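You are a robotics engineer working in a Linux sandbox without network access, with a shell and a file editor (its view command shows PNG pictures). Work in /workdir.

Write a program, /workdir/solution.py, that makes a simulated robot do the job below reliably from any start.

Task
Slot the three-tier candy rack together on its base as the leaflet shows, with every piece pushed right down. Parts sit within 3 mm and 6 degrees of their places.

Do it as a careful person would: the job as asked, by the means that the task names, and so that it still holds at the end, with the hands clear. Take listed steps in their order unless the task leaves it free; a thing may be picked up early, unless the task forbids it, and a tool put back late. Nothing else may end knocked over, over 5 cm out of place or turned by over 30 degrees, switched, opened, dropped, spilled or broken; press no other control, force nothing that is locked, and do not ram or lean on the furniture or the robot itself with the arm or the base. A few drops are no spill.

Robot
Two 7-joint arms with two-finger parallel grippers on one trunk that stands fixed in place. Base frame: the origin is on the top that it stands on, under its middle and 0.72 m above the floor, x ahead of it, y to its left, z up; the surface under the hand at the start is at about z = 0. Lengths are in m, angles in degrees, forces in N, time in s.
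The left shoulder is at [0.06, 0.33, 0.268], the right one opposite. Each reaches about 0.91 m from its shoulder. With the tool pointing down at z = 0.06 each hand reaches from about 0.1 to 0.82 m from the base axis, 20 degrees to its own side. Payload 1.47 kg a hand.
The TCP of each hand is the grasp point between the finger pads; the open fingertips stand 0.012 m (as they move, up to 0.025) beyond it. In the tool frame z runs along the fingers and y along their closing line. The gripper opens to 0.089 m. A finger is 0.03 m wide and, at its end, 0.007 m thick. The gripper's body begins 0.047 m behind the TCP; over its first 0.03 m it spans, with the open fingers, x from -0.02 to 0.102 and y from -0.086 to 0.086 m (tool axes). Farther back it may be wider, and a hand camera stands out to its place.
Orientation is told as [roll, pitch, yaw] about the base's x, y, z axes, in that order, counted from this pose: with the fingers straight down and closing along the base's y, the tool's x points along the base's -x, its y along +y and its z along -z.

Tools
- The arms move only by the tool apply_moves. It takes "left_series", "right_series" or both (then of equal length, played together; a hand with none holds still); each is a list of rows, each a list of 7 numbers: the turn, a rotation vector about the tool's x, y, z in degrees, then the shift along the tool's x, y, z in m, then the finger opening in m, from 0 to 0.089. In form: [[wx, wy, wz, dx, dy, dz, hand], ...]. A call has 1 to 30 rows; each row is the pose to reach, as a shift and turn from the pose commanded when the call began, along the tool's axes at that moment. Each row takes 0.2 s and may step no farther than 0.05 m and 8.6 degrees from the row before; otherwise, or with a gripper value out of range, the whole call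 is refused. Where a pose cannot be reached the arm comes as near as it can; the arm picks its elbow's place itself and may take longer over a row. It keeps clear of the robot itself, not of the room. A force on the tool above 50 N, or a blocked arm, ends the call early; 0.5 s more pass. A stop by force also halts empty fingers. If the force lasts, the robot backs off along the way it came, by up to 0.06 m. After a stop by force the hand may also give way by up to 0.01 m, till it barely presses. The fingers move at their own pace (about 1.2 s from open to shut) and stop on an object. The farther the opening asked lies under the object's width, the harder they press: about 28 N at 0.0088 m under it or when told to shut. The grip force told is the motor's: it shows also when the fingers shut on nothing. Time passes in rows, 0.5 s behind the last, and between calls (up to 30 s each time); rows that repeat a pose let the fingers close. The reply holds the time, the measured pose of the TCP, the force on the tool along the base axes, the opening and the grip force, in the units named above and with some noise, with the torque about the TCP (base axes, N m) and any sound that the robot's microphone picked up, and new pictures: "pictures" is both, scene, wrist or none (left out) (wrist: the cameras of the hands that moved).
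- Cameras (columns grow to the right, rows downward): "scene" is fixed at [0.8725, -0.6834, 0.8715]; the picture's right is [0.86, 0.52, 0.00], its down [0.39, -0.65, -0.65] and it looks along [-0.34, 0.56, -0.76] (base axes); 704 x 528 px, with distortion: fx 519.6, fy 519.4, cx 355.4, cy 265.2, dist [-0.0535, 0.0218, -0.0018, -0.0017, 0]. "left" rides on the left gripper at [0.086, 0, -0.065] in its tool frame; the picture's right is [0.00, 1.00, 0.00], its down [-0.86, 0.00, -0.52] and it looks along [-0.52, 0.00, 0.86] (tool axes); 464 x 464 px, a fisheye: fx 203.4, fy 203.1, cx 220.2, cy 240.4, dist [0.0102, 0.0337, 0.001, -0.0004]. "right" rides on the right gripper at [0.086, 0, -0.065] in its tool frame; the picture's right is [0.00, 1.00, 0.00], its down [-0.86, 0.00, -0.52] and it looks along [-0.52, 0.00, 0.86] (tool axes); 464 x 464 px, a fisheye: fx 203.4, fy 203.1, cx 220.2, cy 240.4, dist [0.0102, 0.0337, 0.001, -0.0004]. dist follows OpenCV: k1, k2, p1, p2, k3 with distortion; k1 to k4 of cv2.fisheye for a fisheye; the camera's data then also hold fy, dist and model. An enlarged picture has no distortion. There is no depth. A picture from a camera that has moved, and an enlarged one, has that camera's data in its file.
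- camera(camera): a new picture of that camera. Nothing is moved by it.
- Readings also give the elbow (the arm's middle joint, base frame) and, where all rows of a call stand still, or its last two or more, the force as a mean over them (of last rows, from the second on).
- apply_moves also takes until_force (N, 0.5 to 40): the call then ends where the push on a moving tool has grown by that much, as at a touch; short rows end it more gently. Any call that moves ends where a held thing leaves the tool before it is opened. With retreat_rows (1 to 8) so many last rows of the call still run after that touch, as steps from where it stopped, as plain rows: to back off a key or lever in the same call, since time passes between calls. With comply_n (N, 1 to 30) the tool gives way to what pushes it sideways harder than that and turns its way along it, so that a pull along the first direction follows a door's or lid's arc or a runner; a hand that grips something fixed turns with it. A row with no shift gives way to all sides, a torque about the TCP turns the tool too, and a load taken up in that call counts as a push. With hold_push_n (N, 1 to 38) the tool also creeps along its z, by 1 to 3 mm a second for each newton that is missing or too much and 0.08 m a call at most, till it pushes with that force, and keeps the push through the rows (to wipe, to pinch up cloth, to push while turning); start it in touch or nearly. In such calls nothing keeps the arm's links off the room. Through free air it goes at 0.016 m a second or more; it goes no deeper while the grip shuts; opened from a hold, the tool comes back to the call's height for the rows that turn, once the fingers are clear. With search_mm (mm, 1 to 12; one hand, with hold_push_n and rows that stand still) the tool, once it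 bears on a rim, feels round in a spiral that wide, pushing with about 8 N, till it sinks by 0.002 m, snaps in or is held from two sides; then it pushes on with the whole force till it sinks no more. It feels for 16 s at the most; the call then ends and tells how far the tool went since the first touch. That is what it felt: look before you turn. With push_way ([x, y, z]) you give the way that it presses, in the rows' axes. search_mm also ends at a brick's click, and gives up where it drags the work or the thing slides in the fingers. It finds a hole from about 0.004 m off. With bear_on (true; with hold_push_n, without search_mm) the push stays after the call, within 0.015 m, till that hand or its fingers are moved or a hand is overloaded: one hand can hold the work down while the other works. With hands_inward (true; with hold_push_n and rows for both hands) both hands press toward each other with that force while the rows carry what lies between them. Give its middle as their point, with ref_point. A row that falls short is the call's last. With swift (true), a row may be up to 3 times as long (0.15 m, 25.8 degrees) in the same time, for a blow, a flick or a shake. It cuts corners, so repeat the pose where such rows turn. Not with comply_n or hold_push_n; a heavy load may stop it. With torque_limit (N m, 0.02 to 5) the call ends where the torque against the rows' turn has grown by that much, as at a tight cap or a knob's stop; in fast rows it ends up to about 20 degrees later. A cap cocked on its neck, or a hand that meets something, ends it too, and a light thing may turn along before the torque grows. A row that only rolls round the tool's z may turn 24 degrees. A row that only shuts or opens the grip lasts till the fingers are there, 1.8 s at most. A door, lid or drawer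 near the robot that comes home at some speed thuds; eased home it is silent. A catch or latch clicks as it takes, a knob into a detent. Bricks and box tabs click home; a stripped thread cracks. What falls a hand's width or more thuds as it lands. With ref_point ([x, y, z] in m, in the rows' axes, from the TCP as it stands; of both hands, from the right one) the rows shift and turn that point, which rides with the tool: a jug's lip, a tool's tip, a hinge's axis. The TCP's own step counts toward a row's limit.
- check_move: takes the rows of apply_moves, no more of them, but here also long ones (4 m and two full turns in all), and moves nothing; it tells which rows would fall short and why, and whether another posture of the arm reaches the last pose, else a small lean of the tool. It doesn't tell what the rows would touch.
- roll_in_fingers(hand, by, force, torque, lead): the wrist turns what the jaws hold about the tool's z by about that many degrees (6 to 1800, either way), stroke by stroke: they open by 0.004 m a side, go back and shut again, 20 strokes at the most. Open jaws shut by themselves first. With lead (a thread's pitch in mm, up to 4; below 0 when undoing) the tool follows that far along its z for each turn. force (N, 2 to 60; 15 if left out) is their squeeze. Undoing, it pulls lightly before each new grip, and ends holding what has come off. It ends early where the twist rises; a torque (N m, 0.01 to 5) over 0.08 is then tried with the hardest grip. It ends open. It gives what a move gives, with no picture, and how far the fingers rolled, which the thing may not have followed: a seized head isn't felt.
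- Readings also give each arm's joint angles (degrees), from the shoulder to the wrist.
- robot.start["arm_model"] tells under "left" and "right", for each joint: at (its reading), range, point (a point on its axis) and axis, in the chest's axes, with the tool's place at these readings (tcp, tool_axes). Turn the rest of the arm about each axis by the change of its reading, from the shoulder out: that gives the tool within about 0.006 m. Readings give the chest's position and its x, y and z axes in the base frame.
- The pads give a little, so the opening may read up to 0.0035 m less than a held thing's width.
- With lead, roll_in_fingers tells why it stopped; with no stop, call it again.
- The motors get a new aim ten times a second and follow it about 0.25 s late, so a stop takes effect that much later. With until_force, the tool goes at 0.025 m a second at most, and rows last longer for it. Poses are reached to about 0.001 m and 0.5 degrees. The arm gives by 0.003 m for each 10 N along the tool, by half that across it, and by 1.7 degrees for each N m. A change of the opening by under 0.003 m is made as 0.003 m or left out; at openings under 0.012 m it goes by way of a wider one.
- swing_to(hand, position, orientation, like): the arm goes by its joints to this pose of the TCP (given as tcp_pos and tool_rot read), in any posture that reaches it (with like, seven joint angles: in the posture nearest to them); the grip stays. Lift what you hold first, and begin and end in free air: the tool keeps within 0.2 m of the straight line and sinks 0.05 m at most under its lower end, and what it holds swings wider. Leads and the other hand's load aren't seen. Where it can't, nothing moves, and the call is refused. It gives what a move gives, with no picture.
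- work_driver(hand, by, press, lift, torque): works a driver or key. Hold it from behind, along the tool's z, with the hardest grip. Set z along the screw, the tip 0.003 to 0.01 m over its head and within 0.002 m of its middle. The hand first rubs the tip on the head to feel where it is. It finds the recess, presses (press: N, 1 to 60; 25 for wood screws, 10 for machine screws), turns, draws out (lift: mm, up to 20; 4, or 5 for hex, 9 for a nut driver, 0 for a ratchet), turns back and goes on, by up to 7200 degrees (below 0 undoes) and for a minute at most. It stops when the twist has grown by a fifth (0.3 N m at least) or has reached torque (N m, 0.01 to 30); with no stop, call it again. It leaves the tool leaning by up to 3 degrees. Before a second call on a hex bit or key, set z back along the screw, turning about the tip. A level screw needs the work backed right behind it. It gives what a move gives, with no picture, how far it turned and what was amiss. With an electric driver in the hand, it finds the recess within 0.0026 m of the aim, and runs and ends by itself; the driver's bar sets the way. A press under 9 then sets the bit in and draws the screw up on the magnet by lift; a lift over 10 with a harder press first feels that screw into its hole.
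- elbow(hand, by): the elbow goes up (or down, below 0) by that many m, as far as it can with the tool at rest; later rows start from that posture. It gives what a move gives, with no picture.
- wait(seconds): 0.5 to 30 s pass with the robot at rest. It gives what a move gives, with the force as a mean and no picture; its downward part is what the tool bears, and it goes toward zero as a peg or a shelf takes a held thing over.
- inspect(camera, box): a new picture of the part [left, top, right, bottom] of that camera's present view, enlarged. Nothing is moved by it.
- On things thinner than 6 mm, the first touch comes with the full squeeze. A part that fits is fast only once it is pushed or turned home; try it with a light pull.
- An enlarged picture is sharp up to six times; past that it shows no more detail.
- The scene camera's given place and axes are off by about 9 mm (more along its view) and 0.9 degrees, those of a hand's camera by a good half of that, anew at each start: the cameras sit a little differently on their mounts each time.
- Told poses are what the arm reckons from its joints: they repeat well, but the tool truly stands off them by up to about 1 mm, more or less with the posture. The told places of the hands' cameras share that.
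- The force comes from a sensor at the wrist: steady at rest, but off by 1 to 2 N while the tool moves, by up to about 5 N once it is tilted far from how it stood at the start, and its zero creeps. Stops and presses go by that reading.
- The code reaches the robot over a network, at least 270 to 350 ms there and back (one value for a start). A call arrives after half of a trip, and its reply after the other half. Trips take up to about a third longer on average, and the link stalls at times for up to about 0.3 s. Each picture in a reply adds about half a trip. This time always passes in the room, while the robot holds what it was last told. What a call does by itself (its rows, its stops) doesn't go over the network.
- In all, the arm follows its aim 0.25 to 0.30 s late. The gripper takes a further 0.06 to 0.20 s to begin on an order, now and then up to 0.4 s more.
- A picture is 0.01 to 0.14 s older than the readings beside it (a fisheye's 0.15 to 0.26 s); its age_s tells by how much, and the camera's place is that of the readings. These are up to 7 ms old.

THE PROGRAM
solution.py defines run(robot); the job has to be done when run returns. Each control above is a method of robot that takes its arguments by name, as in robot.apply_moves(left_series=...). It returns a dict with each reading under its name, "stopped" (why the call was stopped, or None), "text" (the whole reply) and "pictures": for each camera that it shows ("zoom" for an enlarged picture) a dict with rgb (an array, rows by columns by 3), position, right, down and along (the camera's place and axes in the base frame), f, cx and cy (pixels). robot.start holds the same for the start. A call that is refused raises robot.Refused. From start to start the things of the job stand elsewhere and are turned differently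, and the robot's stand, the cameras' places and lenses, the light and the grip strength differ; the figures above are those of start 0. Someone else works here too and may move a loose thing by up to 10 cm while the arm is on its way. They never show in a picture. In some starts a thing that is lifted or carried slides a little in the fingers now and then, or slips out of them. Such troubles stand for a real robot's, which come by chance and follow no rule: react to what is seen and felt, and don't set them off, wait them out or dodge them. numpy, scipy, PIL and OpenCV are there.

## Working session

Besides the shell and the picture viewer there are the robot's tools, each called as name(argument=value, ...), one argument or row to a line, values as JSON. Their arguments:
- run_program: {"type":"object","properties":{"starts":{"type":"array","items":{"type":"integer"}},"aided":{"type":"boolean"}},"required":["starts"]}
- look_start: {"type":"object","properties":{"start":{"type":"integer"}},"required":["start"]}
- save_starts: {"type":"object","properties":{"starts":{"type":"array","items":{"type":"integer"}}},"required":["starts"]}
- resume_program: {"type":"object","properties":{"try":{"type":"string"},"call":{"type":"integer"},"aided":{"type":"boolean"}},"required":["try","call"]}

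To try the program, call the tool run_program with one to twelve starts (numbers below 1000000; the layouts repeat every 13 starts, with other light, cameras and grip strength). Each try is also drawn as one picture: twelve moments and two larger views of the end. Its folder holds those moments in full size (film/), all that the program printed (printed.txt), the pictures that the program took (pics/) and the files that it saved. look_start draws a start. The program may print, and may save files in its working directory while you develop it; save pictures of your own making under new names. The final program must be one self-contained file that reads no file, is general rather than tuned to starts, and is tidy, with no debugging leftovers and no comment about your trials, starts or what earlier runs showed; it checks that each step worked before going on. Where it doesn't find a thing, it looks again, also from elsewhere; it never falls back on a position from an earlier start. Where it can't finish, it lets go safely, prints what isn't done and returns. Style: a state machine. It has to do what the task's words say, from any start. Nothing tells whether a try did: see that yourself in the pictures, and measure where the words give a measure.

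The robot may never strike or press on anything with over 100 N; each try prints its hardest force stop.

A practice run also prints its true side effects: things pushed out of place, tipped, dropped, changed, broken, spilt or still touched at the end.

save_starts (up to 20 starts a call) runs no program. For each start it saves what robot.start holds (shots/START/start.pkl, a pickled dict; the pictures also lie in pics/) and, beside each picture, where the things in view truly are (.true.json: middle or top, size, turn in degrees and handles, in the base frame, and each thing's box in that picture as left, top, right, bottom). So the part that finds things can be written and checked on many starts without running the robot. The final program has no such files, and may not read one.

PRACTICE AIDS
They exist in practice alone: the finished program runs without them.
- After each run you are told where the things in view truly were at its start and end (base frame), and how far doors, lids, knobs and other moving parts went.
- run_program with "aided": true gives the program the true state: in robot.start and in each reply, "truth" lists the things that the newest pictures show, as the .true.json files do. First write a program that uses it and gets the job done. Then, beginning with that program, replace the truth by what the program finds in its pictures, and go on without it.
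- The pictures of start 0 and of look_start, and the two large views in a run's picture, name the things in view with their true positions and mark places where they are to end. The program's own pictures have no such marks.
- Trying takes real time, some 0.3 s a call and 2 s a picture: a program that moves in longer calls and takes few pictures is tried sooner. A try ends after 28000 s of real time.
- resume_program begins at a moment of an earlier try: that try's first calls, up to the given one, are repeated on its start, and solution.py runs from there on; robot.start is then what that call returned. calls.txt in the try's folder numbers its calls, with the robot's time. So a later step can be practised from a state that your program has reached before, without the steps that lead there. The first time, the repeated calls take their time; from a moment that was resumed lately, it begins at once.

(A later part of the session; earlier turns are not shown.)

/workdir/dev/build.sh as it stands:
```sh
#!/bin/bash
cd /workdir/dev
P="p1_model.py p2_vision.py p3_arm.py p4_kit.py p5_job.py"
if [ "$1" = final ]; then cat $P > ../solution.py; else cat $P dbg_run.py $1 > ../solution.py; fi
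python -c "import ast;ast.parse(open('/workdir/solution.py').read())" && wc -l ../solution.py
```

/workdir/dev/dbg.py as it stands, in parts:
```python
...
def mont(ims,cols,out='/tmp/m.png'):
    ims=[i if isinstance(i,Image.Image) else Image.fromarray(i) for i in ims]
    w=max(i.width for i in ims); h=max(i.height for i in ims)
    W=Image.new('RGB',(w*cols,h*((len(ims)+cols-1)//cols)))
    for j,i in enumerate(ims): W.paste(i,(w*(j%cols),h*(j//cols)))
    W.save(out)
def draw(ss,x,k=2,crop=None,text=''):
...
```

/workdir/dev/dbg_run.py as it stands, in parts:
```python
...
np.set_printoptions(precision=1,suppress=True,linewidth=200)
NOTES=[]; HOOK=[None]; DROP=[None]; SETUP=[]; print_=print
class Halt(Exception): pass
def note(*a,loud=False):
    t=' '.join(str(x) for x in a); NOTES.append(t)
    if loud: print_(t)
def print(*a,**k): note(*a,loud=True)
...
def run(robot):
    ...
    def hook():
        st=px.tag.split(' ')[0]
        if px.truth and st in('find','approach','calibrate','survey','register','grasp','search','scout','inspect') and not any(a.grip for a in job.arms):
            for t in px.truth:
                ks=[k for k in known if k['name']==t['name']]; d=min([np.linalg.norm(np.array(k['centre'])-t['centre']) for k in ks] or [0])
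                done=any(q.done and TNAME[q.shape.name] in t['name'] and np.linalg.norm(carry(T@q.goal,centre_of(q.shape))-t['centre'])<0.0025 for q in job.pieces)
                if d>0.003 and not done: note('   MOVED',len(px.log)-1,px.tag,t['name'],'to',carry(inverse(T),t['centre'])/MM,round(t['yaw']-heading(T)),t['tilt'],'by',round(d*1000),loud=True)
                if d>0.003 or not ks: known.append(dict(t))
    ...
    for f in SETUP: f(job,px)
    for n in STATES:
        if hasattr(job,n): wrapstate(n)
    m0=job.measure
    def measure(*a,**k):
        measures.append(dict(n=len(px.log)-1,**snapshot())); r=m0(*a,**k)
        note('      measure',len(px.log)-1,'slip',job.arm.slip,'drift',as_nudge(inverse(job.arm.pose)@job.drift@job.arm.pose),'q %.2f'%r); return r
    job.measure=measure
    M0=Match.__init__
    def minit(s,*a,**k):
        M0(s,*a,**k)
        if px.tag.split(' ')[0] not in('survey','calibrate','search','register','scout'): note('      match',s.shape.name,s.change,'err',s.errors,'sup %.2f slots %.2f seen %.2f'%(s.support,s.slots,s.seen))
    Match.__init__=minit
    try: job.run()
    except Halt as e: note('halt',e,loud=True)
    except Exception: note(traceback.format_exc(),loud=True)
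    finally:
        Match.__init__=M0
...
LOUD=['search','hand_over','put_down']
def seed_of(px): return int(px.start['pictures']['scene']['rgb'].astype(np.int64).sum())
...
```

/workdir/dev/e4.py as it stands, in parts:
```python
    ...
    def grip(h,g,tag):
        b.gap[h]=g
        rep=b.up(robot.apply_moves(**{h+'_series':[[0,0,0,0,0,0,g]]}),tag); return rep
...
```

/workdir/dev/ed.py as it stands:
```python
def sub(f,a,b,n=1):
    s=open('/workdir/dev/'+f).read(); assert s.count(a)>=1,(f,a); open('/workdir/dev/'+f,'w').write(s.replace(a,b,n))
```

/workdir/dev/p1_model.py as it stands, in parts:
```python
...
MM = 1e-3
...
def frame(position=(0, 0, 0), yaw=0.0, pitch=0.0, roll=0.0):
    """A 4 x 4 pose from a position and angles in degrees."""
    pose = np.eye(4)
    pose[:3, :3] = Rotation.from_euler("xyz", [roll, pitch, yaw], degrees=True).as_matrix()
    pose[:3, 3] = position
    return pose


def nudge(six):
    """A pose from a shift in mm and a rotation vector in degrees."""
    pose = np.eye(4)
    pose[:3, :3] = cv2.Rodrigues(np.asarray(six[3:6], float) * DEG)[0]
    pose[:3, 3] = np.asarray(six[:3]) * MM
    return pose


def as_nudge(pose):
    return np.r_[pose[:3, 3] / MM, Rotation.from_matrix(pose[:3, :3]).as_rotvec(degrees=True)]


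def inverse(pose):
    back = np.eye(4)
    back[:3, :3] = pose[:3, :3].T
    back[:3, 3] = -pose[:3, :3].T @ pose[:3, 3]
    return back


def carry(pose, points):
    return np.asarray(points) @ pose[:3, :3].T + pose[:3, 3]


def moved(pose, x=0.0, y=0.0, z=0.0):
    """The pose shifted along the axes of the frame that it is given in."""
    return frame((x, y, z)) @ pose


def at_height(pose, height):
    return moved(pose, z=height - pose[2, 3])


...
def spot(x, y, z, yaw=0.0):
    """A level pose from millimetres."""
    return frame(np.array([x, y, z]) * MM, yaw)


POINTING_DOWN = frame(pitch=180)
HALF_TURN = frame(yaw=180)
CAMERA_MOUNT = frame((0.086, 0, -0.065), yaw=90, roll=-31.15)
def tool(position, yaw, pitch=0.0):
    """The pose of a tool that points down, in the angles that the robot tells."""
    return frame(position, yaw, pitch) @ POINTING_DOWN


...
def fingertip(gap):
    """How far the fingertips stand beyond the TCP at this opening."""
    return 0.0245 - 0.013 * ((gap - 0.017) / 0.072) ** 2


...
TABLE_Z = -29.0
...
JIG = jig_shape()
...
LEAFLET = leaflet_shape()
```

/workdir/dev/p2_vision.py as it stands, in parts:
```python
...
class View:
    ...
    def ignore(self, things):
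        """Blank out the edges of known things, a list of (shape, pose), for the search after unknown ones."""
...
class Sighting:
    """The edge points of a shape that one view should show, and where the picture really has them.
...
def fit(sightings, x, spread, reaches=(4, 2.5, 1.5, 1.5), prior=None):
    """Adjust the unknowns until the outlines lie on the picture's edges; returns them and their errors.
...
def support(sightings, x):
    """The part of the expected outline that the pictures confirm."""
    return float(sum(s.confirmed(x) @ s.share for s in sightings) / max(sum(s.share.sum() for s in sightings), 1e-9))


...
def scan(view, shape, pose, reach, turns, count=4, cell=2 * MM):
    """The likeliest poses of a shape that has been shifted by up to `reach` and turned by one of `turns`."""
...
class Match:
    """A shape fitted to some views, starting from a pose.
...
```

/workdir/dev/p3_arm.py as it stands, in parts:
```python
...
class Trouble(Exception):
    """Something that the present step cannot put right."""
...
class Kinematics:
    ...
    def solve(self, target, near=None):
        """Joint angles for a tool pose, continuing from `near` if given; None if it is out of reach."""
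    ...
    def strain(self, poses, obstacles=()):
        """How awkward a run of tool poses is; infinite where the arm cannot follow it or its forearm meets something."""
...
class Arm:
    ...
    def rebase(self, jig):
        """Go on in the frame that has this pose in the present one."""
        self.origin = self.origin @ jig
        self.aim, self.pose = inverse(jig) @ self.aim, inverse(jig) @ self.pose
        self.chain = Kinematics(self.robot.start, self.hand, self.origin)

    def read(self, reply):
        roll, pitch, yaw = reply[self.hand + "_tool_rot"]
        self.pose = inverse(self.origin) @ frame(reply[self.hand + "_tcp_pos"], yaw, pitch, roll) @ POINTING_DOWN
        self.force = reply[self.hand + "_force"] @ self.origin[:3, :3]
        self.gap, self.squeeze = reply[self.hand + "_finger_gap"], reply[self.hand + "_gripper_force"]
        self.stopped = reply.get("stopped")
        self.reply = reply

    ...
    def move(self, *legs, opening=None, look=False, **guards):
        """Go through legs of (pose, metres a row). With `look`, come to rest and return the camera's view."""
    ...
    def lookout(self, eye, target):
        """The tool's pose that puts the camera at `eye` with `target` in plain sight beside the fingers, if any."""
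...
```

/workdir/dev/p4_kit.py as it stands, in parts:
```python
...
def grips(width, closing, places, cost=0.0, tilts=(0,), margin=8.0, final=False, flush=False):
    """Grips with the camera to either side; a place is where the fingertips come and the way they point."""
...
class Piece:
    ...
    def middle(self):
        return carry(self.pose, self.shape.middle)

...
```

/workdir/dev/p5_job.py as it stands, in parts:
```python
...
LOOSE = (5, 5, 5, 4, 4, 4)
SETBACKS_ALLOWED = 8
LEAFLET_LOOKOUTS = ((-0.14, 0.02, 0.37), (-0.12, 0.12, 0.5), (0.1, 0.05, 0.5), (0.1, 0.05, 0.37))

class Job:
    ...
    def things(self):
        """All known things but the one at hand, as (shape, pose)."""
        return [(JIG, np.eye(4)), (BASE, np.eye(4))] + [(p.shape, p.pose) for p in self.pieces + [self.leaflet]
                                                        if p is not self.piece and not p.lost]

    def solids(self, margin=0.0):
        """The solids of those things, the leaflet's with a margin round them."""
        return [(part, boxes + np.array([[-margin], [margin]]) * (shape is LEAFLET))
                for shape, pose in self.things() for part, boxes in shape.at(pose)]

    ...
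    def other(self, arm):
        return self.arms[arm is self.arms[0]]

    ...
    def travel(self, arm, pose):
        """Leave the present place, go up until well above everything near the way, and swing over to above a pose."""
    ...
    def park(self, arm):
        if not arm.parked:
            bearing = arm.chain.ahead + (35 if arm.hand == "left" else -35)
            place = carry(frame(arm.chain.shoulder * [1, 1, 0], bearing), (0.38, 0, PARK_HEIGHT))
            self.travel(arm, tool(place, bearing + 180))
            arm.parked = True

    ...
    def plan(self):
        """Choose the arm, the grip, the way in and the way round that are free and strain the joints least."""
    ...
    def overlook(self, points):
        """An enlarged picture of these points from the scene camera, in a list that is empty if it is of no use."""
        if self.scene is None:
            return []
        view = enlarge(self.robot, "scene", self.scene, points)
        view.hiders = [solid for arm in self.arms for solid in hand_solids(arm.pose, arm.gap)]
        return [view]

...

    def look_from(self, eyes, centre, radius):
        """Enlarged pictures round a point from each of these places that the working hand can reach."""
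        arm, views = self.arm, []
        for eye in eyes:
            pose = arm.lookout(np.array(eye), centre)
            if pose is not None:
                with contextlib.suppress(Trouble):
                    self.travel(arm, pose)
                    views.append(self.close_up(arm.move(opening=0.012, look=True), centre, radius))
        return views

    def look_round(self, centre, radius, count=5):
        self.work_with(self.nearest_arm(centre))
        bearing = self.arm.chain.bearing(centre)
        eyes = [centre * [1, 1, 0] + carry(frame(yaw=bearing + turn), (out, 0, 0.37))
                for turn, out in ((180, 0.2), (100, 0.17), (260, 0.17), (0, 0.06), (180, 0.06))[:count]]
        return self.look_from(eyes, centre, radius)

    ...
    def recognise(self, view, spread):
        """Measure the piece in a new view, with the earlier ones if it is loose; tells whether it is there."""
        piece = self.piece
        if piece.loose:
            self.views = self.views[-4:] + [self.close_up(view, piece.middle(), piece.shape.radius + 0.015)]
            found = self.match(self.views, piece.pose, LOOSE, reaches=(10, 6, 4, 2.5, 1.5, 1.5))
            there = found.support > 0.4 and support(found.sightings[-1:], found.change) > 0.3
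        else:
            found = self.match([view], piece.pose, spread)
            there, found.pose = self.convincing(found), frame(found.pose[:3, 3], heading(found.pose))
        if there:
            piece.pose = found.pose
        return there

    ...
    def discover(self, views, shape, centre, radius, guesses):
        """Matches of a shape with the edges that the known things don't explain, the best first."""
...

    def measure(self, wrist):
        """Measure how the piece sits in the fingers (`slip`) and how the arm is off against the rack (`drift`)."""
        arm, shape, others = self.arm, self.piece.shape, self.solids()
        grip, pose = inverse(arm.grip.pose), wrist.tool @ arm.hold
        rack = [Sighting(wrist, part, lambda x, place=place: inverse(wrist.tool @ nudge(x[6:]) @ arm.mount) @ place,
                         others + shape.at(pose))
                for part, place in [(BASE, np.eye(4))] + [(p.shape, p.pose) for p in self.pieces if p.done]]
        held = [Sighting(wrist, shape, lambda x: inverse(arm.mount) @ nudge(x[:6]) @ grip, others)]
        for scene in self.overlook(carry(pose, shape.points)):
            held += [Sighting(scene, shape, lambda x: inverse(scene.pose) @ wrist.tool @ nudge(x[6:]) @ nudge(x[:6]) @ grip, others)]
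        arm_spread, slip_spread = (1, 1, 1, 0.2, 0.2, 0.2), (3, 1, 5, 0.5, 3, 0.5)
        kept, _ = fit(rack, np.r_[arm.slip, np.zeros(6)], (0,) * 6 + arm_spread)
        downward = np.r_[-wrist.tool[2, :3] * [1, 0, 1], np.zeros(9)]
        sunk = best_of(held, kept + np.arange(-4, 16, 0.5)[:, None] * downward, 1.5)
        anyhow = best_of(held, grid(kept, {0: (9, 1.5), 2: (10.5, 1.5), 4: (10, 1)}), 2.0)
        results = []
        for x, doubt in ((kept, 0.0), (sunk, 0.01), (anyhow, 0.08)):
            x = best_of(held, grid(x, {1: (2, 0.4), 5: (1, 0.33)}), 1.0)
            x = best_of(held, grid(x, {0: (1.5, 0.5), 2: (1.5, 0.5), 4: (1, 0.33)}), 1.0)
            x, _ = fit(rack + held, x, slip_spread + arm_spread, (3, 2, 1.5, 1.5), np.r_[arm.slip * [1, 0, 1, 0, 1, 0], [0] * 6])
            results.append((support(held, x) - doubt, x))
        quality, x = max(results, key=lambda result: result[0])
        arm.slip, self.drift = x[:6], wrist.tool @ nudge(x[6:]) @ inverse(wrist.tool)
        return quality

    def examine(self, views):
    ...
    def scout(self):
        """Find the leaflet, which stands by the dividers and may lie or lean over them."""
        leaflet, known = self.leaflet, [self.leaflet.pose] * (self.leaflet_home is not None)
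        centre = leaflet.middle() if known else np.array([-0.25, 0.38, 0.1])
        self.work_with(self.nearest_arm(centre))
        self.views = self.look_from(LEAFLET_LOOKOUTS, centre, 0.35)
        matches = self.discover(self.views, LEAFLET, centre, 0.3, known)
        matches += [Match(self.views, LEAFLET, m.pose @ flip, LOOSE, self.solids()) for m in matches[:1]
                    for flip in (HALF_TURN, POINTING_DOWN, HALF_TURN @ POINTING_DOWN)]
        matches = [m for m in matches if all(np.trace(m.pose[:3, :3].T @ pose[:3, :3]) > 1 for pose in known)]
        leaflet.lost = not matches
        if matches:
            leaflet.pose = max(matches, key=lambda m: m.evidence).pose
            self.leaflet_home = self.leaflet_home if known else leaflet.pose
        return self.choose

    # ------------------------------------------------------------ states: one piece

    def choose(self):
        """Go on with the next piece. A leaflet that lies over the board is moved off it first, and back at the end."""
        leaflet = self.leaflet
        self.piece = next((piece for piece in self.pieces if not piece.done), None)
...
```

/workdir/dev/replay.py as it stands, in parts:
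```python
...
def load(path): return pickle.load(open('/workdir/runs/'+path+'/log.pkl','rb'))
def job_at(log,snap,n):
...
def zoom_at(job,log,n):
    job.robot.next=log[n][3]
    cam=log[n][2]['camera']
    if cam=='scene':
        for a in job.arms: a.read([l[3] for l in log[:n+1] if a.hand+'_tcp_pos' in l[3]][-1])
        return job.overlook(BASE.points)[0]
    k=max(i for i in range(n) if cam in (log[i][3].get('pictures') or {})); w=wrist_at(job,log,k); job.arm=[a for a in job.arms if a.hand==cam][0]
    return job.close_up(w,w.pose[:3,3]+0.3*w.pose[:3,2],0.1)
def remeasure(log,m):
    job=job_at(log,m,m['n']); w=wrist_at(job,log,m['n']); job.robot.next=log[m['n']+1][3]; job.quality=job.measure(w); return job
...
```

```bash
cd /workdir/dev; cat > t36.py <<'E'
exec(open('replay.py').read())
for run in ('020_start29','020_start28'):
    log,states,ms=load(run)
    st=[s for s in states if s['name']=='scout'][0]
    job=job_at(log,st['before'],st['n0']-1); arm=job.arms[1]; c=np.array([-0.25, 0.38, 0.1]); print('shoulder',arm.chain.shoulder)
    for eye in [(x,y,z) for x in (-0.4,-0.28,0,0.1) for y,z in ((0.02,0.37),(0.12,0.5),(0.2,0.55))]:
        p=arm.lookout(np.array(eye),c); print(run,eye,None if p is None else (p[:3,3],(p@CAMERA_MOUNT)[:3,3],arm.chain.solve(p).round()))
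E
python t36.py
```

```text
shoulder [-0.48  0.39  0.24]
020_start29 (-0.4, 0.02, 0.37) (array([-0.42,  0.13,  0.37]), array([-0.4 ,  0.02,  0.37]), array([ 98.,  -6.,   0., 102., -23., 130.,  25.]))
020_start29 (-0.4, 0.12, 0.5) (array([-0.41,  0.22,  0.47]), array([-0.4 ,  0.12,  0.5 ]), array([100., -30.,   0., 101., -24., 135.,  17.]))
020_start29 (-0.4, 0.2, 0.55) (array([-0.41,  0.29,  0.5 ]), array([-0.4 ,  0.2 ,  0.55]), array([109., -44.,   0., 100., -25., 141.,  25.]))
020_start29 (-0.28, 0.02, 0.37) (array([-0.33,  0.12,  0.37]), array([-0.28,  0.02,  0.37]), array([ 79.,   1.,   0.,  94., -23., 128.,  21.]))
020_start29 (-0.28, 0.12, 0.5) (array([-0.33,  0.21,  0.46]), array([-0.28,  0.12,  0.5 ]), array([ 72., -23.,   0.,  96., -22., 129.,  12.]))
020_start29 (-0.28, 0.2, 0.55) (array([-0.33,  0.28,  0.49]), array([-0.28,  0.2 ,  0.55]), array([ 65., -36.,   0.,  98., -20., 128.,  11.]))
020_start29 (0, 0.02, 0.37) (array([-0.15,  0.13,  0.38]), array([-0.06,  0.07,  0.37]), array([ 48.,  32.,   0.,  49., -21., 143.,   9.]))
020_start29 (0, 0.12, 0.5) (array([-0.16,  0.22,  0.48]), array([-0.07,  0.16,  0.5 ]), array([ 38.,  13.,   0.,  52., -15., 141.,   2.]))
020_start29 (0, 0.2, 0.55) (array([-0.17,  0.27,  0.51]), array([-0.07,  0.23,  0.55]), array([ 28.,   5.,   0.,  53., -11., 139.,   1.]))
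020_start29 (0.1, 0.02, 0.37) None
020_start29 (0.1, 0.12, 0.5) None
020_start29 (0.1, 0.2, 0.55) None
shoulder [-0.53 -0.07  0.24]
020_start28 (-0.4, 0.02, 0.37) None
020_start28 (-0.4, 0.12, 0.5) None
020_start28 (-0.4, 0.2, 0.55) (array([-0.42,  0.22,  0.45]), array([-0.38,  0.24,  0.55]), array([-39., -49.,   0., 125.,  20.,  80., -48.]))
020_start28 (-0.28, 0.02, 0.37) (array([-0.29,  0.09,  0.31]), array([-0.2 ,  0.05,  0.37]), array([ 54., -50.,   0., 151., -52.,  88.,  27.]))
020_start28 (-0.28, 0.12, 0.5) (array([-0.32,  0.18,  0.43]), array([-0.25,  0.14,  0.5 ]), array([  7., -48.,   0., 128., -19.,  75., -36.]))
020_start28 (-0.28, 0.2, 0.55) (array([-0.33,  0.18,  0.46]), array([-0.28,  0.2 ,  0.55]), array([  4., -46.,   0., 122., -14.,  79.,   3.]))
020_start28 (0, 0.02, 0.37) (array([-0.1 ,  0.04,  0.35]), array([0.  , 0.02, 0.37]), array([ 56.,  10.,   0.,  94., -46., 111.,  24.]))
020_start28 (0, 0.12, 0.5) (array([-0.1 ,  0.12,  0.46]), array([0.  , 0.12, 0.5 ]), array([ 41.,  15.,   0.,  63., -40., 118.,   5.]))
020_start28 (0, 0.2, 0.55) (array([-0.13,  0.17,  0.5 ]), array([-0.04,  0.18,  0.55]), array([ 32.,  14.,   0.,  54., -34., 119.,  -0.]))
020_start28 (0.1, 0.02, 0.37) (array([-0.01,  0.03,  0.36]), array([0.1 , 0.02, 0.37]), array([ 55.,  48.,   0.,  36., -53., 132.,   7.]))
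020_start28 (0.1, 0.12, 0.5) (array([-0.08,  0.1 ,  0.46]), array([0.02, 0.1 , 0.5 ]), array([ 45.,  23.,   0.,  51., -43., 124.,   2.]))
020_start28 (0.1, 0.2, 0.55) (array([-0.11,  0.15,  0.5 ]), array([-0.01,  0.15,  0.55]), array([ 37.,  22.,   0.,  42., -39., 125.,  -3.]))
```

```bash
cd /workdir/dev; python - <<'E'
from ed import sub
sub('p5_job.py','''LEAFLET_LOOKOUTS = ((-0.14, 0.02, 0.37), (-0.12, 0.12, 0.5), (0.1, 0.05, 0.5), (0.1, 0.05, 0.37))''',
'''LEAFLET_LOOKOUTS = ((-0.14, 0.02, 0.37), (-0.12, 0.12, 0.5), (0.1, 0.05, 0.5), (0.1, 0.05, 0.37),
                    (-0.3, 0.12, 0.5), (-0.3, 0.02, 0.37))''')
sub('p5_job.py','''    def look_from(self, eyes, centre, radius):
        """Enlarged pictures round a point from each of these places that the working hand can reach."""
        arm, views = self.arm, []
        for eye in eyes:
            pose = arm.lookout(np.array(eye), centre)
            if pose is not None:
''','''    def look_from(self, eyes, centre, radius, count):
        """So many enlarged pictures round a point, from the first of these places that the working hand can reach."""
        arm, views = self.arm, []
        for eye in eyes:
            pose = arm.lookout(np.array(eye), centre) if len(views) < count else None
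            if pose is not None:
''')
sub('p5_job.py','''(0, 0.06), (180, 0.06))[:count]]
        return self.look_from(eyes, centre, radius)''','''(0, 0.06), (180, 0.06))]
        return self.look_from(eyes, centre, radius, count)''')
sub('p5_job.py','''self.look_from(LEAFLET_LOOKOUTS, centre, 0.35)''','''self.look_from(LEAFLET_LOOKOUTS, centre, 0.35, count=4)''')
sub('p5_job.py','''        matches += [Match(self.views, LEAFLET, m.pose @ flip, LOOSE, self.solids()) for m in matches[:1]
                    for flip in (HALF_TURN, POINTING_DOWN, HALF_TURN @ POINTING_DOWN)]
''','''        flipped = [m.pose @ flip for m in matches[:1] for flip in (HALF_TURN, POINTING_DOWN, HALF_TURN @ POINTING_DOWN)]
        matches += [Match(self.views, LEAFLET, pose, LOOSE, self.solids()) for pose in flipped
                    if carry(pose, LEAFLET.points)[:, 2].min() > (TABLE_Z - 20) * MM]
''')
E
cat > t37.py <<'E'
exec(open('replay.py').read())
for run in sys.argv[1:]:
    log,states,ms=load(run)
    for st in [s for s in states if s['name']=='scout'][:2]:
        job=job_at(log,st['before'],st['n0']-1)
        views=[zoom_at(job,log,n) for n in range(st['n0'],st['n1']) if log[n][0]=='inspect']
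        P=st['leaf'][0]
        if P is None: continue
        for v in views: v.ignore(job.things())
        print(run,st['n0'],[(round(Match(views,LEAFLET,P@f,LOOSE,job.solids()).evidence,2),int(carry(P@f,LEAFLET.points)[:,2].min()/MM)) for f in (np.eye(4),HALF_TURN,POINTING_DOWN,HALF_TURN@POINTING_DOWN)])
E
python t37.py 020_start{47,48,27,28,31,32} 019_start{34,35,27,28}
```

```text
020_start47 21 [(np.float64(0.54), -87), (np.float64(-0.22), 7), (np.float64(0.51), -30), (np.float64(0.05), 7)]
020_start47 52 [(np.float64(0.57), -101), (np.float64(-0.47), -26), (np.float64(0.57), -32), (np.float64(0.01), -26)]
020_start48 20 [(np.float64(0.63), -14), (np.float64(-0.25), -2), (np.float64(0.22), -2), (np.float64(-0.12), -2)]
020_start48 44 [(np.float64(0.81), -27), (np.float64(-0.18), -26), (np.float64(-0.16), -26), (np.float64(-0.26), -26)]
020_start27 21 [(np.float64(0.63), -29), (np.float64(0.14), -29), (np.float64(0.48), -29), (np.float64(-0.13), -29)]
020_start28 21 [(np.float64(0.52), -31), (np.float64(0.03), -31), (np.float64(0.46), -31), (np.float64(-0.25), -31)]
020_start31 20 [(np.float64(0.53), -31), (np.float64(0.07), -31), (np.float64(0.58), -31), (np.float64(0.05), -31)]
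020_start32 20 [(np.float64(0.34), -30), (np.float64(-0.06), -30), (np.float64(0.31), -30), (np.float64(-0.32), -30)]
019_start34 21 [(np.float64(0.64), -34), (np.float64(0.04), 3), (np.float64(0.66), -91), (np.float64(-0.13), 3)]
019_start34 44 [(np.float64(0.75), -34), (np.float64(0.03), -28), (np.float64(0.64), -103), (np.float64(-0.21), -28)]
019_start35 20 [(np.float64(0.66), -14), (np.float64(-0.21), -2), (np.float64(0.25), -2), (np.float64(-0.12), -2)]
019_start35 44 [(np.float64(1.05), -27), (np.float64(0.29), -26), (np.float64(0.24), -26), (np.float64(0.23), -26)]
019_start27 21 [(np.float64(0.59), -28), (np.float64(0.15), -28), (np.float64(0.47), -28), (np.float64(-0.22), -28)]
019_start28 22 [(np.float64(0.65), -32), (np.float64(-0.17), -32), (np.float64(0.55), -32), (np.float64(-0.22), -32)]
```

```bash
cd /workdir/dev; python - <<'E'
s=open('p5_job.py').read()
a=s.index('        matches = self.discover(self.views, LEAFLET, centre, 0.3, known)'); b=s.index('        return self.choose',a)
s=s[:a]+'''        matches = self.discover(self.views, LEAFLET, centre, 0.3, known)

        def plausibility(found):
            """Its face is the same any way round and its foot is often hidden, but it rests low and on the table."""
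            heights = carry(found.pose, LEAFLET.points)[:, 2]
            likeness = sum(np.trace(found.pose[:3, :3].T @ pose[:3, :3]) for pose in known)
            return found.evidence + 0.1 * likeness - 3 * heights.mean() - 10 * (heights.min() < (TABLE_Z - 20) * MM)

        leaflet.lost = not matches
        if matches:
            leaflet.pose = max((Match(self.views, LEAFLET, matches[0].pose @ flip, LOOSE, self.solids())
                                for flip in (np.eye(4), HALF_TURN, POINTING_DOWN, HALF_TURN @ POINTING_DOWN)),
                               key=plausibility).pose
            self.leaflet_home = self.leaflet_home if known else leaflet.pose
'''+s[b:]
open('p5_job.py','w').write(s)
E
cat > t22.py <<'E'
exec(open('replay.py').read())
for run in sys.argv[1:]:
    log,states,ms=load(run)
    st=[s for s in states if s['name']=='scout'][0]
    job=job_at(log,st['before'],st['n0']-1)
    views=[zoom_at(job,log,n) for n in range(st['n0'],st['n1']) if log[n][0]=='inspect']
    job.look_from=lambda *a,**k:views; job.work_with=lambda a:None; t0=time.time()
    job.scout(); L=job.leaflet
    print(run,L.lost or ((L.pose[:3,3]/MM).round(),Rotation.from_matrix(L.pose[:3,:3]).as_euler('xyz',degrees=True).round()),'t %.0f'%(time.time()-t0),job.choose().__name__,job.piece.name)
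    if job.piece is L:
        a=job.plan(); s=L.pose@job.grip.pose; print('    ',a.hand,L.kind.grips.index(job.grip),(job.grip.pose[:3,3]/MM).round(),'at',(s[:3,3]/MM).round(),'z',s[:3,2],'x',s[:3,0],a.chain.solve(s).round(),(L.goal-L.pose)[:3,3])
E
python t22.py 020_start{47,48,27,28,31,32} 019_start{34,35}
```

```text
Traceback (most recent call last):
  File "/workdir/dev/t22.py", line 8, in <module>
    job.scout(); L=job.leaflet
    ~~~~~~~~~^^
  File "/workdir/dev/p5_job.py", line 402, in scout
    leaflet.pose = max((Match(self.views, LEAFLET, matches[0].pose @ flip, LOOSE, self.solids())
                   ~~~^^^^^^^^^^^^^^^^^^^^^^^^^^^^^^^^^^^^^^^^^^^^^^^^^^^^^^^^^^^^^^^^^^^^^^^^^^
  File "/workdir/dev/p5_job.py", line 402, in <genexpr>
    leaflet.pose = max((Match(self.views, LEAFLET, matches[0].pose @ flip, LOOSE, self.solids())
                                                                                  ~~~~~~~~~~~^^
  File "/workdir/dev/p5_job.py", line 58, in solids
    for shape, pose in self.things() for part, boxes in shape.at(pose)]
                                                        ~~~~~~~~^^^^^^
  File "/workdir/dev/p1_model.py", line 237, in at
    return [(pose @ part, boxes) for part, boxes in self.parts]
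             ~~~~~^~~~~~
ValueError: matmul: Input operand 0 does not have enough dimensions (has 0, gufunc core with signature (n?,k),(k,m?)->(n?,m?) requires 1)
```

```bash
cd /workdir/dev; python - <<'E'
from ed import sub
sub('p5_job.py','''        leaflet.lost = not matches
        if matches:
''','''        if matches:
''')
sub('p5_job.py','''            self.leaflet_home = self.leaflet_home if known else leaflet.pose
''','''            self.leaflet_home = self.leaflet_home if known else leaflet.pose
        leaflet.lost = not matches
''')
E
python t22.py 020_start{47,48,27,28,31,32} 019_start{34,35}
```

```text
020_start47 (array([-269.,  403.,   86.]), array([-120.,    0., -163.])) t 12 find leaflet
     left 64 [212.   0.  60.] at [-456.  292.   55.] z [0.96 0.29 0.  ] x [ 0.25 -0.83 -0.51] [-75.  33.   0. 140.  77.  92.  67.] [-0.18  0.    0.  ]
020_start48 (array([-145.,  519.,  220.]), array([-34.,  34., -98.])) t 14 find leaflet
     left 44 [160.   0. 154.] at [-87. 305. 235.] z [-0.49  0.54 -0.68] x [0.11 0.82 0.56] [ 22.  30.   0.  79. -44.  90.  77.] [-0.2  0.   0. ]
020_start27 (array([-279.,  375.,  104.]), array([-30.,  -0.,  93.])) t 15 find left side
020_start28 (array([-308.,  347.,  104.]), array([-29.,  -0.,  91.])) t 13 find left side
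020_start31 (array([-278.,  356.,  103.]), array([-30.,  -0.,  92.])) t 12 find left side
020_start32 (array([-320.,  353.,  104.]), array([-29.,  -0.,  79.])) t 13 find left side
019_start34 (array([-270.,  403.,   83.]), array([-120.,   -0., -163.])) t 15 find leaflet
     left 64 [212.   0.  60.] at [-458.  291.   53.] z [ 0.96  0.29 -0.  ] x [ 0.25 -0.83 -0.5 ] [-75.  32.   0. 140.  77.  92.  67.] [-0.17  0.    0.  ]
019_start35 (array([-146.,  520.,  220.]), array([-34.,  34., -98.])) t 13 find leaflet
     left 44 [160.   0. 154.] at [-87. 306. 236.] z [-0.49  0.54 -0.68] x [0.11 0.82 0.56] [ 22.  30.   0.  79. -44.  90.  77.] [-0.2  0.   0. ]
```

```bash
cd /workdir/dev; python - <<'E'
from ed import sub
sub('p5_job.py','''        """Measure how the piece sits in the fingers (`slip`) and how the arm is off against the rack (`drift`)."""''',
'''        """Measure how the piece sits in the fingers (`slip`) and how the arm is off against the rack (`drift`)."""''')
sub('p5_job.py','''        quality, x = max(results, key=lambda result: result[0])
        arm.slip, self.drift = x[:6], wrist.tool @ nudge(x[6:]) @ inverse(wrist.tool)
        return quality
''','''        quality, x = max(results, key=lambda result: result[0])
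        arm.slip, self.drift = x[:6], wrist.tool @ nudge(x[6:]) @ inverse(wrist.tool)
        return quality, support(rack, x)
''')
E
cat > t38.py <<'E'
exec(open('replay.py').read())
for run in sys.argv[1:]:
    log,states,ms=load(run); out=[]
    for m in ms:
        job=remeasure(log,m); out.append('%s%s %.2f/%.2f'%(job.piece.name[:2],log[m['n']][1][0],*job.quality))
    print(run,' '.join(out))
E
python t38.py 020_start{27,29} > /tmp/a.txt & python t38.py 020_start{48,32}; wait; cat /tmp/a.txt
```

```text
020_start48 let 0.73/0.98 lea 0.75/0.93 rit 0.76/0.76 ria 0.70/0.84 sht 0.90/0.75 sha 0.91/0.71 sht 0.90/0.81 sha 0.96/0.89 sht 0.91/0.78 sha 0.95/0.76 lit 0.82/0.68 lia 0.79/0.76 lit 0.80/0.71 lia 0.75/0.74 lit 0.83/0.74 lia 0.74/0.77 het 0.82/0.76 hea 0.81/0.79 dit 0.66/0.83 dia 0.67/0.88 dit 0.67/0.81 dia 0.69/0.84 dit 0.66/0.81 dia 0.72/0.82 dii 0.76/0.78 dit 0.71/0.79 dia 0.68/0.80 dii 0.70/0.77 dit 0.60/0.80 dia 0.72/0.80 dii 0.81/0.67
020_start32 let 0.77/1.00 lea 0.76/0.99 rit 0.81/0.85 ria 0.80/0.89 sht 0.90/0.76 sha 0.92/0.64 sht 0.82/0.76 sha 0.87/0.79 sht 0.87/0.74 sha 0.90/0.76 lit 0.83/0.81 lia 0.81/0.85 lit 0.88/0.84 lia 0.80/0.83 lit 0.84/0.84 lia 0.86/0.81 het 0.89/0.83 hea 0.87/0.84 dit 0.66/0.82 dia 0.80/0.87 dit 0.65/0.80 dia 0.82/0.86 dit 0.65/0.79 dia 0.85/0.78 dia 0.78/0.79 dit 0.64/0.76 dia 0.79/0.75 dit 0.58/0.77 dia 0.71/0.83 dii 0.68/0.72
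020_start27 let 0.82/0.97 lea 0.84/0.93 rit 0.80/0.87 ria 0.64/0.86 ria 0.75/0.88 sht 0.90/0.81 sha 0.94/0.86 sht 0.91/0.85 sha 0.90/0.88 sht 0.90/0.85 sha 0.93/0.84 lit 0.89/0.82 lia 0.81/0.86 lii 0.79/0.77 lit 0.84/0.79 lia 0.81/0.85 lit 0.85/0.87 lia 0.79/0.85 het 0.85/0.87 hea 0.89/0.86 dit 0.85/0.86 dia 0.84/0.90 dit 0.83/0.88 dia 0.83/0.88 dit 0.74/0.81 dia 0.77/0.89 dit 0.72/0.85 dia 0.76/0.87 dit 0.79/0.87 dia 0.77/0.86
020_start29 let 0.74/0.97 lea 0.78/0.90 rit 0.81/0.80 ria 0.80/0.82 sht 0.92/0.80 sha 0.92/0.87 sht 0.89/0.78 sha 0.93/0.84 sht 0.93/0.83 sha 0.93/0.81 lit 0.78/0.70 lia 0.78/0.80 lit 0.78/0.76 lia 0.76/0.81 lit 0.79/0.78 lia 0.73/0.75 het 0.88/0.79 hea 0.88/0.79 dit 0.80/0.88 dia 0.81/0.90 dii 0.80/0.87 dit 0.80/0.91 dia 0.82/0.88 dit 0.82/0.87 dia 0.83/0.88 dit 0.81/0.87 dia 0.87/0.88 dit 0.87/0.90 dia 0.85/0.90
```

```bash
cd /workdir/dev; cat > t39.py <<'E'
exec(open('replay.py').read())
for run in sys.argv[1:]:
    log,states,ms=load(run)
    st=[s for s in states if s['name']=='scout'][0]
    job=job_at(log,st['before'],st['n0']-1); v=job.scene; t0=time.time()
    g=scan(v,JIG,np.eye(4),0.12,range(-25,26),count=3,cell=3*MM); t1=time.time()
    S=job.solids()
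    R=[Match([v],JIG,p,(5,5,0,0,0,1),[(p@a,b) for a,b in S],reaches=(3,2,1.5)) for p in [np.eye(4)]+g]
    print(run,'%.1f %.1f'%(t1-t0,time.time()-t1),[(as_nudge(m.pose)[[0,1,5]].round(1).tolist(),round(m.support,2)) for m in R])
mont([draw(R[0].sightings,R[0].change)],1)
E
python t39.py 020_start{27,28,29,30,31,32,47,48}
```

```text
020_start27 4.2 0.3 [([-0.9, -0.8, -0.1], 0.75), ([-0.9, -0.8, -0.1], 0.75), ([47.5, -0.8, -0.0], 0.48), ([-1.0, -42.0, -0.1], 0.62)]
020_start28 4.2 0.3 [([-0.5, -0.4, -0.1], 0.79), ([-0.5, -0.4, -0.1], 0.79), ([51.4, -0.4, 0.1], 0.53), ([-0.6, -34.1, -0.1], 0.59)]
020_start29 4.3 0.3 [([-0.3, -0.7, -0.0], 0.76), ([-0.3, -0.7, -0.0], 0.76), ([68.1, -0.7, -0.0], 0.46), ([2.6, -63.7, 0.7], 0.48)]
020_start30 4.3 0.3 [([-0.8, -0.0, 0.0], 0.77), ([-0.8, -0.0, 0.0], 0.77), ([57.1, 0.3, -2.0], 0.28), ([-0.8, -93.5, 0.0], 0.48)]
020_start31 4.1 0.2 [([-0.9, -1.1, -0.1], 0.83), ([-0.9, -1.1, -0.1], 0.83), ([47.7, -1.2, 0.0], 0.55), ([-1.0, -43.6, -0.1], 0.6)]
020_start32 3.2 0.2 [([-0.8, -1.2, -0.0], 0.81), ([-0.8, -1.2, -0.0], 0.81), ([-0.8, -43.1, -0.1], 0.64), ([-0.7, 39.5, -0.0], 0.57)]
020_start47 3.3 0.2 [([-1.3, -0.2, 0.0], 0.76), ([-1.3, -0.2, 0.0], 0.76), ([47.7, -0.2, 0.0], 0.55), ([-1.2, -99.2, 0.0], 0.49)]
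020_start48 3.3 0.2 [([-0.1, -1.0, -0.1], 0.67), ([-0.1, -1.0, -0.1], 0.67), ([-0.2, -43.5, -0.1], 0.61), ([60.7, 0.6, -2.0], 0.42)]
```

```bash
cd /workdir/dev; python - <<'E'
from ed import sub
sub('p5_job.py','''    def measure(self, wrist):''','''    def follow_board(self):
        """Go on from the board's new place if the scene camera shows that it has been moved; tells whether it has."""
        places = []
        for view in self.overlook(JIG.points * 1.25):
            for guess in [np.eye(4)] + scan(view, JIG, np.eye(4), 0.12, range(-25, 26), count=3, cell=3 * MM):
                solids = [(guess @ part, boxes) for part, boxes in self.solids()]
                seen = [Sighting(view, shape, lambda x, pose=pose: inverse(view.pose) @ guess @ nudge(x) @ pose, solids)
                        for shape, pose in self.things() if shape is not LEAFLET]
                x, _ = fit(seen, np.zeros(6), (5, 5, 0, 0, 0, 1), (3, 2, 1.5))
                places.append((support(seen, x) + 0.15 * (not places), guess @ nudge(x)))
        self.places = places
        quality, jig = max(places, key=lambda place: place[0], default=(0, np.eye(4)))
        if quality < 0.5 or np.abs(as_nudge(jig) * [1, 1, 1, 4, 4, 4]).max() < 4:
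            return False
        for arm in self.arms:
            arm.rebase(jig)
        self.scene.pose, self.views = inverse(jig) @ self.scene.pose, []
        if self.leaflet_home is not None:
            self.leaflet.pose, self.leaflet_home = inverse(jig) @ self.leaflet.pose, inverse(jig) @ self.leaflet_home
        return True

    def measure(self, wrist):''')
sub('p5_job.py','''        downward = np.r_''','''        if support(rack, kept) < 0.5 and self.follow_board():
            raise Trouble("the board has been moved")
        downward = np.r_''')
sub('p5_job.py','''        return quality, support(rack, x)
''','''        return quality
''')
sub('p5_job.py','''        piece = self.piece
        last = piece.middle() * [1, 1, 0]
''','''        piece = self.piece
        self.follow_board()
        last = piece.middle() * [1, 1, 0]
''')
sub('p3_arm.py','''        self.aim, self.pose = inverse(jig) @ self.aim, inverse(jig) @ self.pose
''','''        self.aim, self.pose = inverse(jig) @ self.aim, inverse(jig) @ self.pose
        self.exit = None if self.exit is None else inverse(jig) @ self.exit
''')
E
cat > t39.py <<'E'
exec(open('replay.py').read())
for run in sys.argv[1:]:
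    log,states,ms=load(run)
    st=[s for s in states if s['name']=='choose'][0]
    for d in (np.eye(4),spot(60,-70,0,12)):
        job=job_at(log,st['before'],st['n0']-1); job.scene.pose=d@job.scene.pose; job.overlook=lambda p:[job.scene]; t0=time.time()
        print(run,job.follow_board(),'%.1f'%(time.time()-t0),[(as_nudge(inverse(d)@p)[[0,1,5]].round(1).tolist(),round(q,2)) for q,p in job.places])
E
python t39.py 020_start{27,28,29,30,31,32,47,48}
```

```text
020_start27 False 5.3 [([0.0, -0.7, -0.0], 0.98), ([0.0, -0.7, -0.0], 0.83), ([52.2, -0.9, 0.0], 0.39), ([-0.2, -41.6, -0.0], 0.43)]
020_start27 True 4.5 [([-43.9, 80.4, -12.0], 0.37), ([0.0, -0.7, -0.0], 0.83), ([52.9, -0.9, -0.1], 0.43), ([-0.2, -46.2, -0.0], 0.47)]
020_start28 False 6.9 [([0.1, -0.5, -0.0], 0.98), ([0.1, -0.5, -0.0], 0.83), ([51.7, -0.7, 0.1], 0.4), ([-0.0, -34.0, -0.0], 0.44)]
020_start28 True 4.4 [([-44.2, 80.0, -12.0], 0.41), ([0.1, -0.5, -0.0], 0.83), ([48.3, -0.5, -0.0], 0.33), ([-0.1, -33.9, -0.0], 0.44)]
020_start29 False 4.7 [([-0.3, -0.7, -0.0], 0.98), ([-0.3, -0.7, -0.0], 0.83), ([68.6, -0.7, -0.1], 0.37), ([2.9, -64.2, 0.5], 0.4)]
020_start29 True 4.4 [([-44.1, 81.0, -12.0], 0.41), ([-0.3, -0.7, -0.0], 0.83), ([60.7, -1.9, -1.9], 0.35), ([-0.4, 50.0, -0.0], 0.45)]
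020_start30 False 4.5 [([-0.9, 0.1, -0.0], 1.0), ([-0.9, 0.1, -0.0], 0.85), ([57.4, 0.2, -2.0], 0.3), ([-0.9, -92.4, -0.0], 0.38)]
020_start30 True 4.3 [([-44.2, 80.4, -11.9], 0.37), ([-0.9, 0.1, -0.0], 0.84), ([61.2, 0.8, -1.9], 0.31), ([-41.2, 0.7, -1.0], 0.29)]
020_start31 False 4.9 [([-0.1, -0.9, 0.0], 1.0), ([-0.1, -0.9, 0.0], 0.85), ([51.5, -1.2, 0.1], 0.42), ([-0.2, -46.3, -0.0], 0.51)]
020_start31 True 5.3 [([-43.9, 80.8, -12.0], 0.45), ([-0.1, -0.9, 0.0], 0.85), ([53.3, -1.3, -0.2], 0.49), ([-0.2, -46.3, -0.0], 0.51)]
020_start32 False 5.5 [([-0.4, -0.8, -0.0], 0.98), ([-0.4, -0.8, -0.0], 0.83), ([-0.5, -40.5, -0.0], 0.51), ([-0.4, 39.7, -0.0], 0.51)]
020_start32 True 6.0 [([-44.0, 80.8, -12.0], 0.44), ([-0.4, -0.8, -0.0], 0.83), ([-0.5, -40.5, -0.0], 0.51), ([59.9, -1.2, -0.1], 0.38)]
020_start47 False 5.6 [([-1.0, -0.2, 0.0], 1.0), ([-1.0, -0.2, 0.0], 0.85), ([47.6, -0.2, 0.0], 0.33), ([-1.0, -98.8, 0.0], 0.4)]
020_start47 True 6.3 [([-43.8, 81.2, -12.0], 0.38), ([-1.0, -0.2, 0.0], 0.86), ([49.7, -0.1, 0.3], 0.47), ([47.6, 183.5, 0.0], 0.21)]
020_start48 False 6.3 [([-0.2, -0.9, -0.0], 0.95), ([-0.2, -0.9, -0.0], 0.8), ([-0.3, -46.4, -0.0], 0.51), ([60.3, 0.9, -1.9], 0.38)]
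020_start48 True 6.3 [([-44.7, 80.3, -12.0], 0.41), ([-0.2, -0.9, -0.0], 0.8), ([-0.3, -46.4, -0.0], 0.51), ([60.9, -2.0, -1.9], 0.37)]
```

```bash
cd /workdir/dev; python - <<'E'
from ed import sub
sub('p5_job.py','''        self.places = places
''','')
sub('p5_job.py','if quality < 0.5 or np.abs(as_nudge(jig)','if quality < 0.6 or np.abs(as_nudge(jig)')
sub('dbg_run.py',"""    M0=Match.__init__
""","""    f0=job.follow_board
    def follow():
        o=job.arms[0].origin; r=f0()
        if r:
            d=inverse(o)@job.arms[0].origin; note('   BOARD',len(px.log)-1,as_nudge(d),loud=True)
            if T is not None: T[:]=T@d
        return r
    job.follow_board=follow
    M0=Match.__init__
""")
sub('dbg_run.py',"""st in('find','approach','calibrate','survey','register','grasp','search','scout','inspect') and""","""not QUIET and st in('find','approach','calibrate','survey','register','grasp','search','scout','inspect') and""")
sub('dbg_run.py',"NOTES=[];","QUIET=[]; NOTES=[];")
sub('dbg_run.py',"""                if d>0.003 and not done: note(""","""                if d>0.003 and not done and 'drawer' not in t['name']: note(""")
E
cat > x4.py <<'E'
LOUD+=['scout','shift']
def pushes(job,px):
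    rng=np.random.default_rng(seed_of(px)); who=job.pieces[int(rng.integers(2,12))]; when=['find','transport'][int(rng.integers(2))]; todo=[1]
    f=getattr(job,when)
    def g():
        if todo and job.piece is who and job.setbacks[job.leaflet]==0:
            todo.pop(); QUIET.append(1)
            arm=job.arms[0] if not job.arms[0].grip else job.arms[1]
            if job.other(arm).grip is None: job.park(job.other(arm))
            y=-150 if arm.hand=='right' else 40
            p=tool((-0.2,y*MM,0.0),0); p=at_height(p,TABLE_Z*MM+0.004+fingertip(0.012))
            if arm.chain.strain([p])==np.inf: p=p@HALF_TURN@frame(yaw=90)
            job.travel(arm,p); arm.move((moved(p,z=0.1),0.03),(p,0.015),opening=0.012)
            d=rng.uniform(0.035,0.06)
            arm.move((moved(p,x=d),0.004),until_force=30); note('   PUSH',px.tag,arm.hand,d,arm.stopped,arm.force,loud=True)
            arm.move((p,0.01),(moved(p,z=0.25),0.03)); job.park(arm)
        return f()
    setattr(job,when,g)
SETUP.append(pushes)
E
./build.sh x4.py
```

```text
1977 ../solution.py
```

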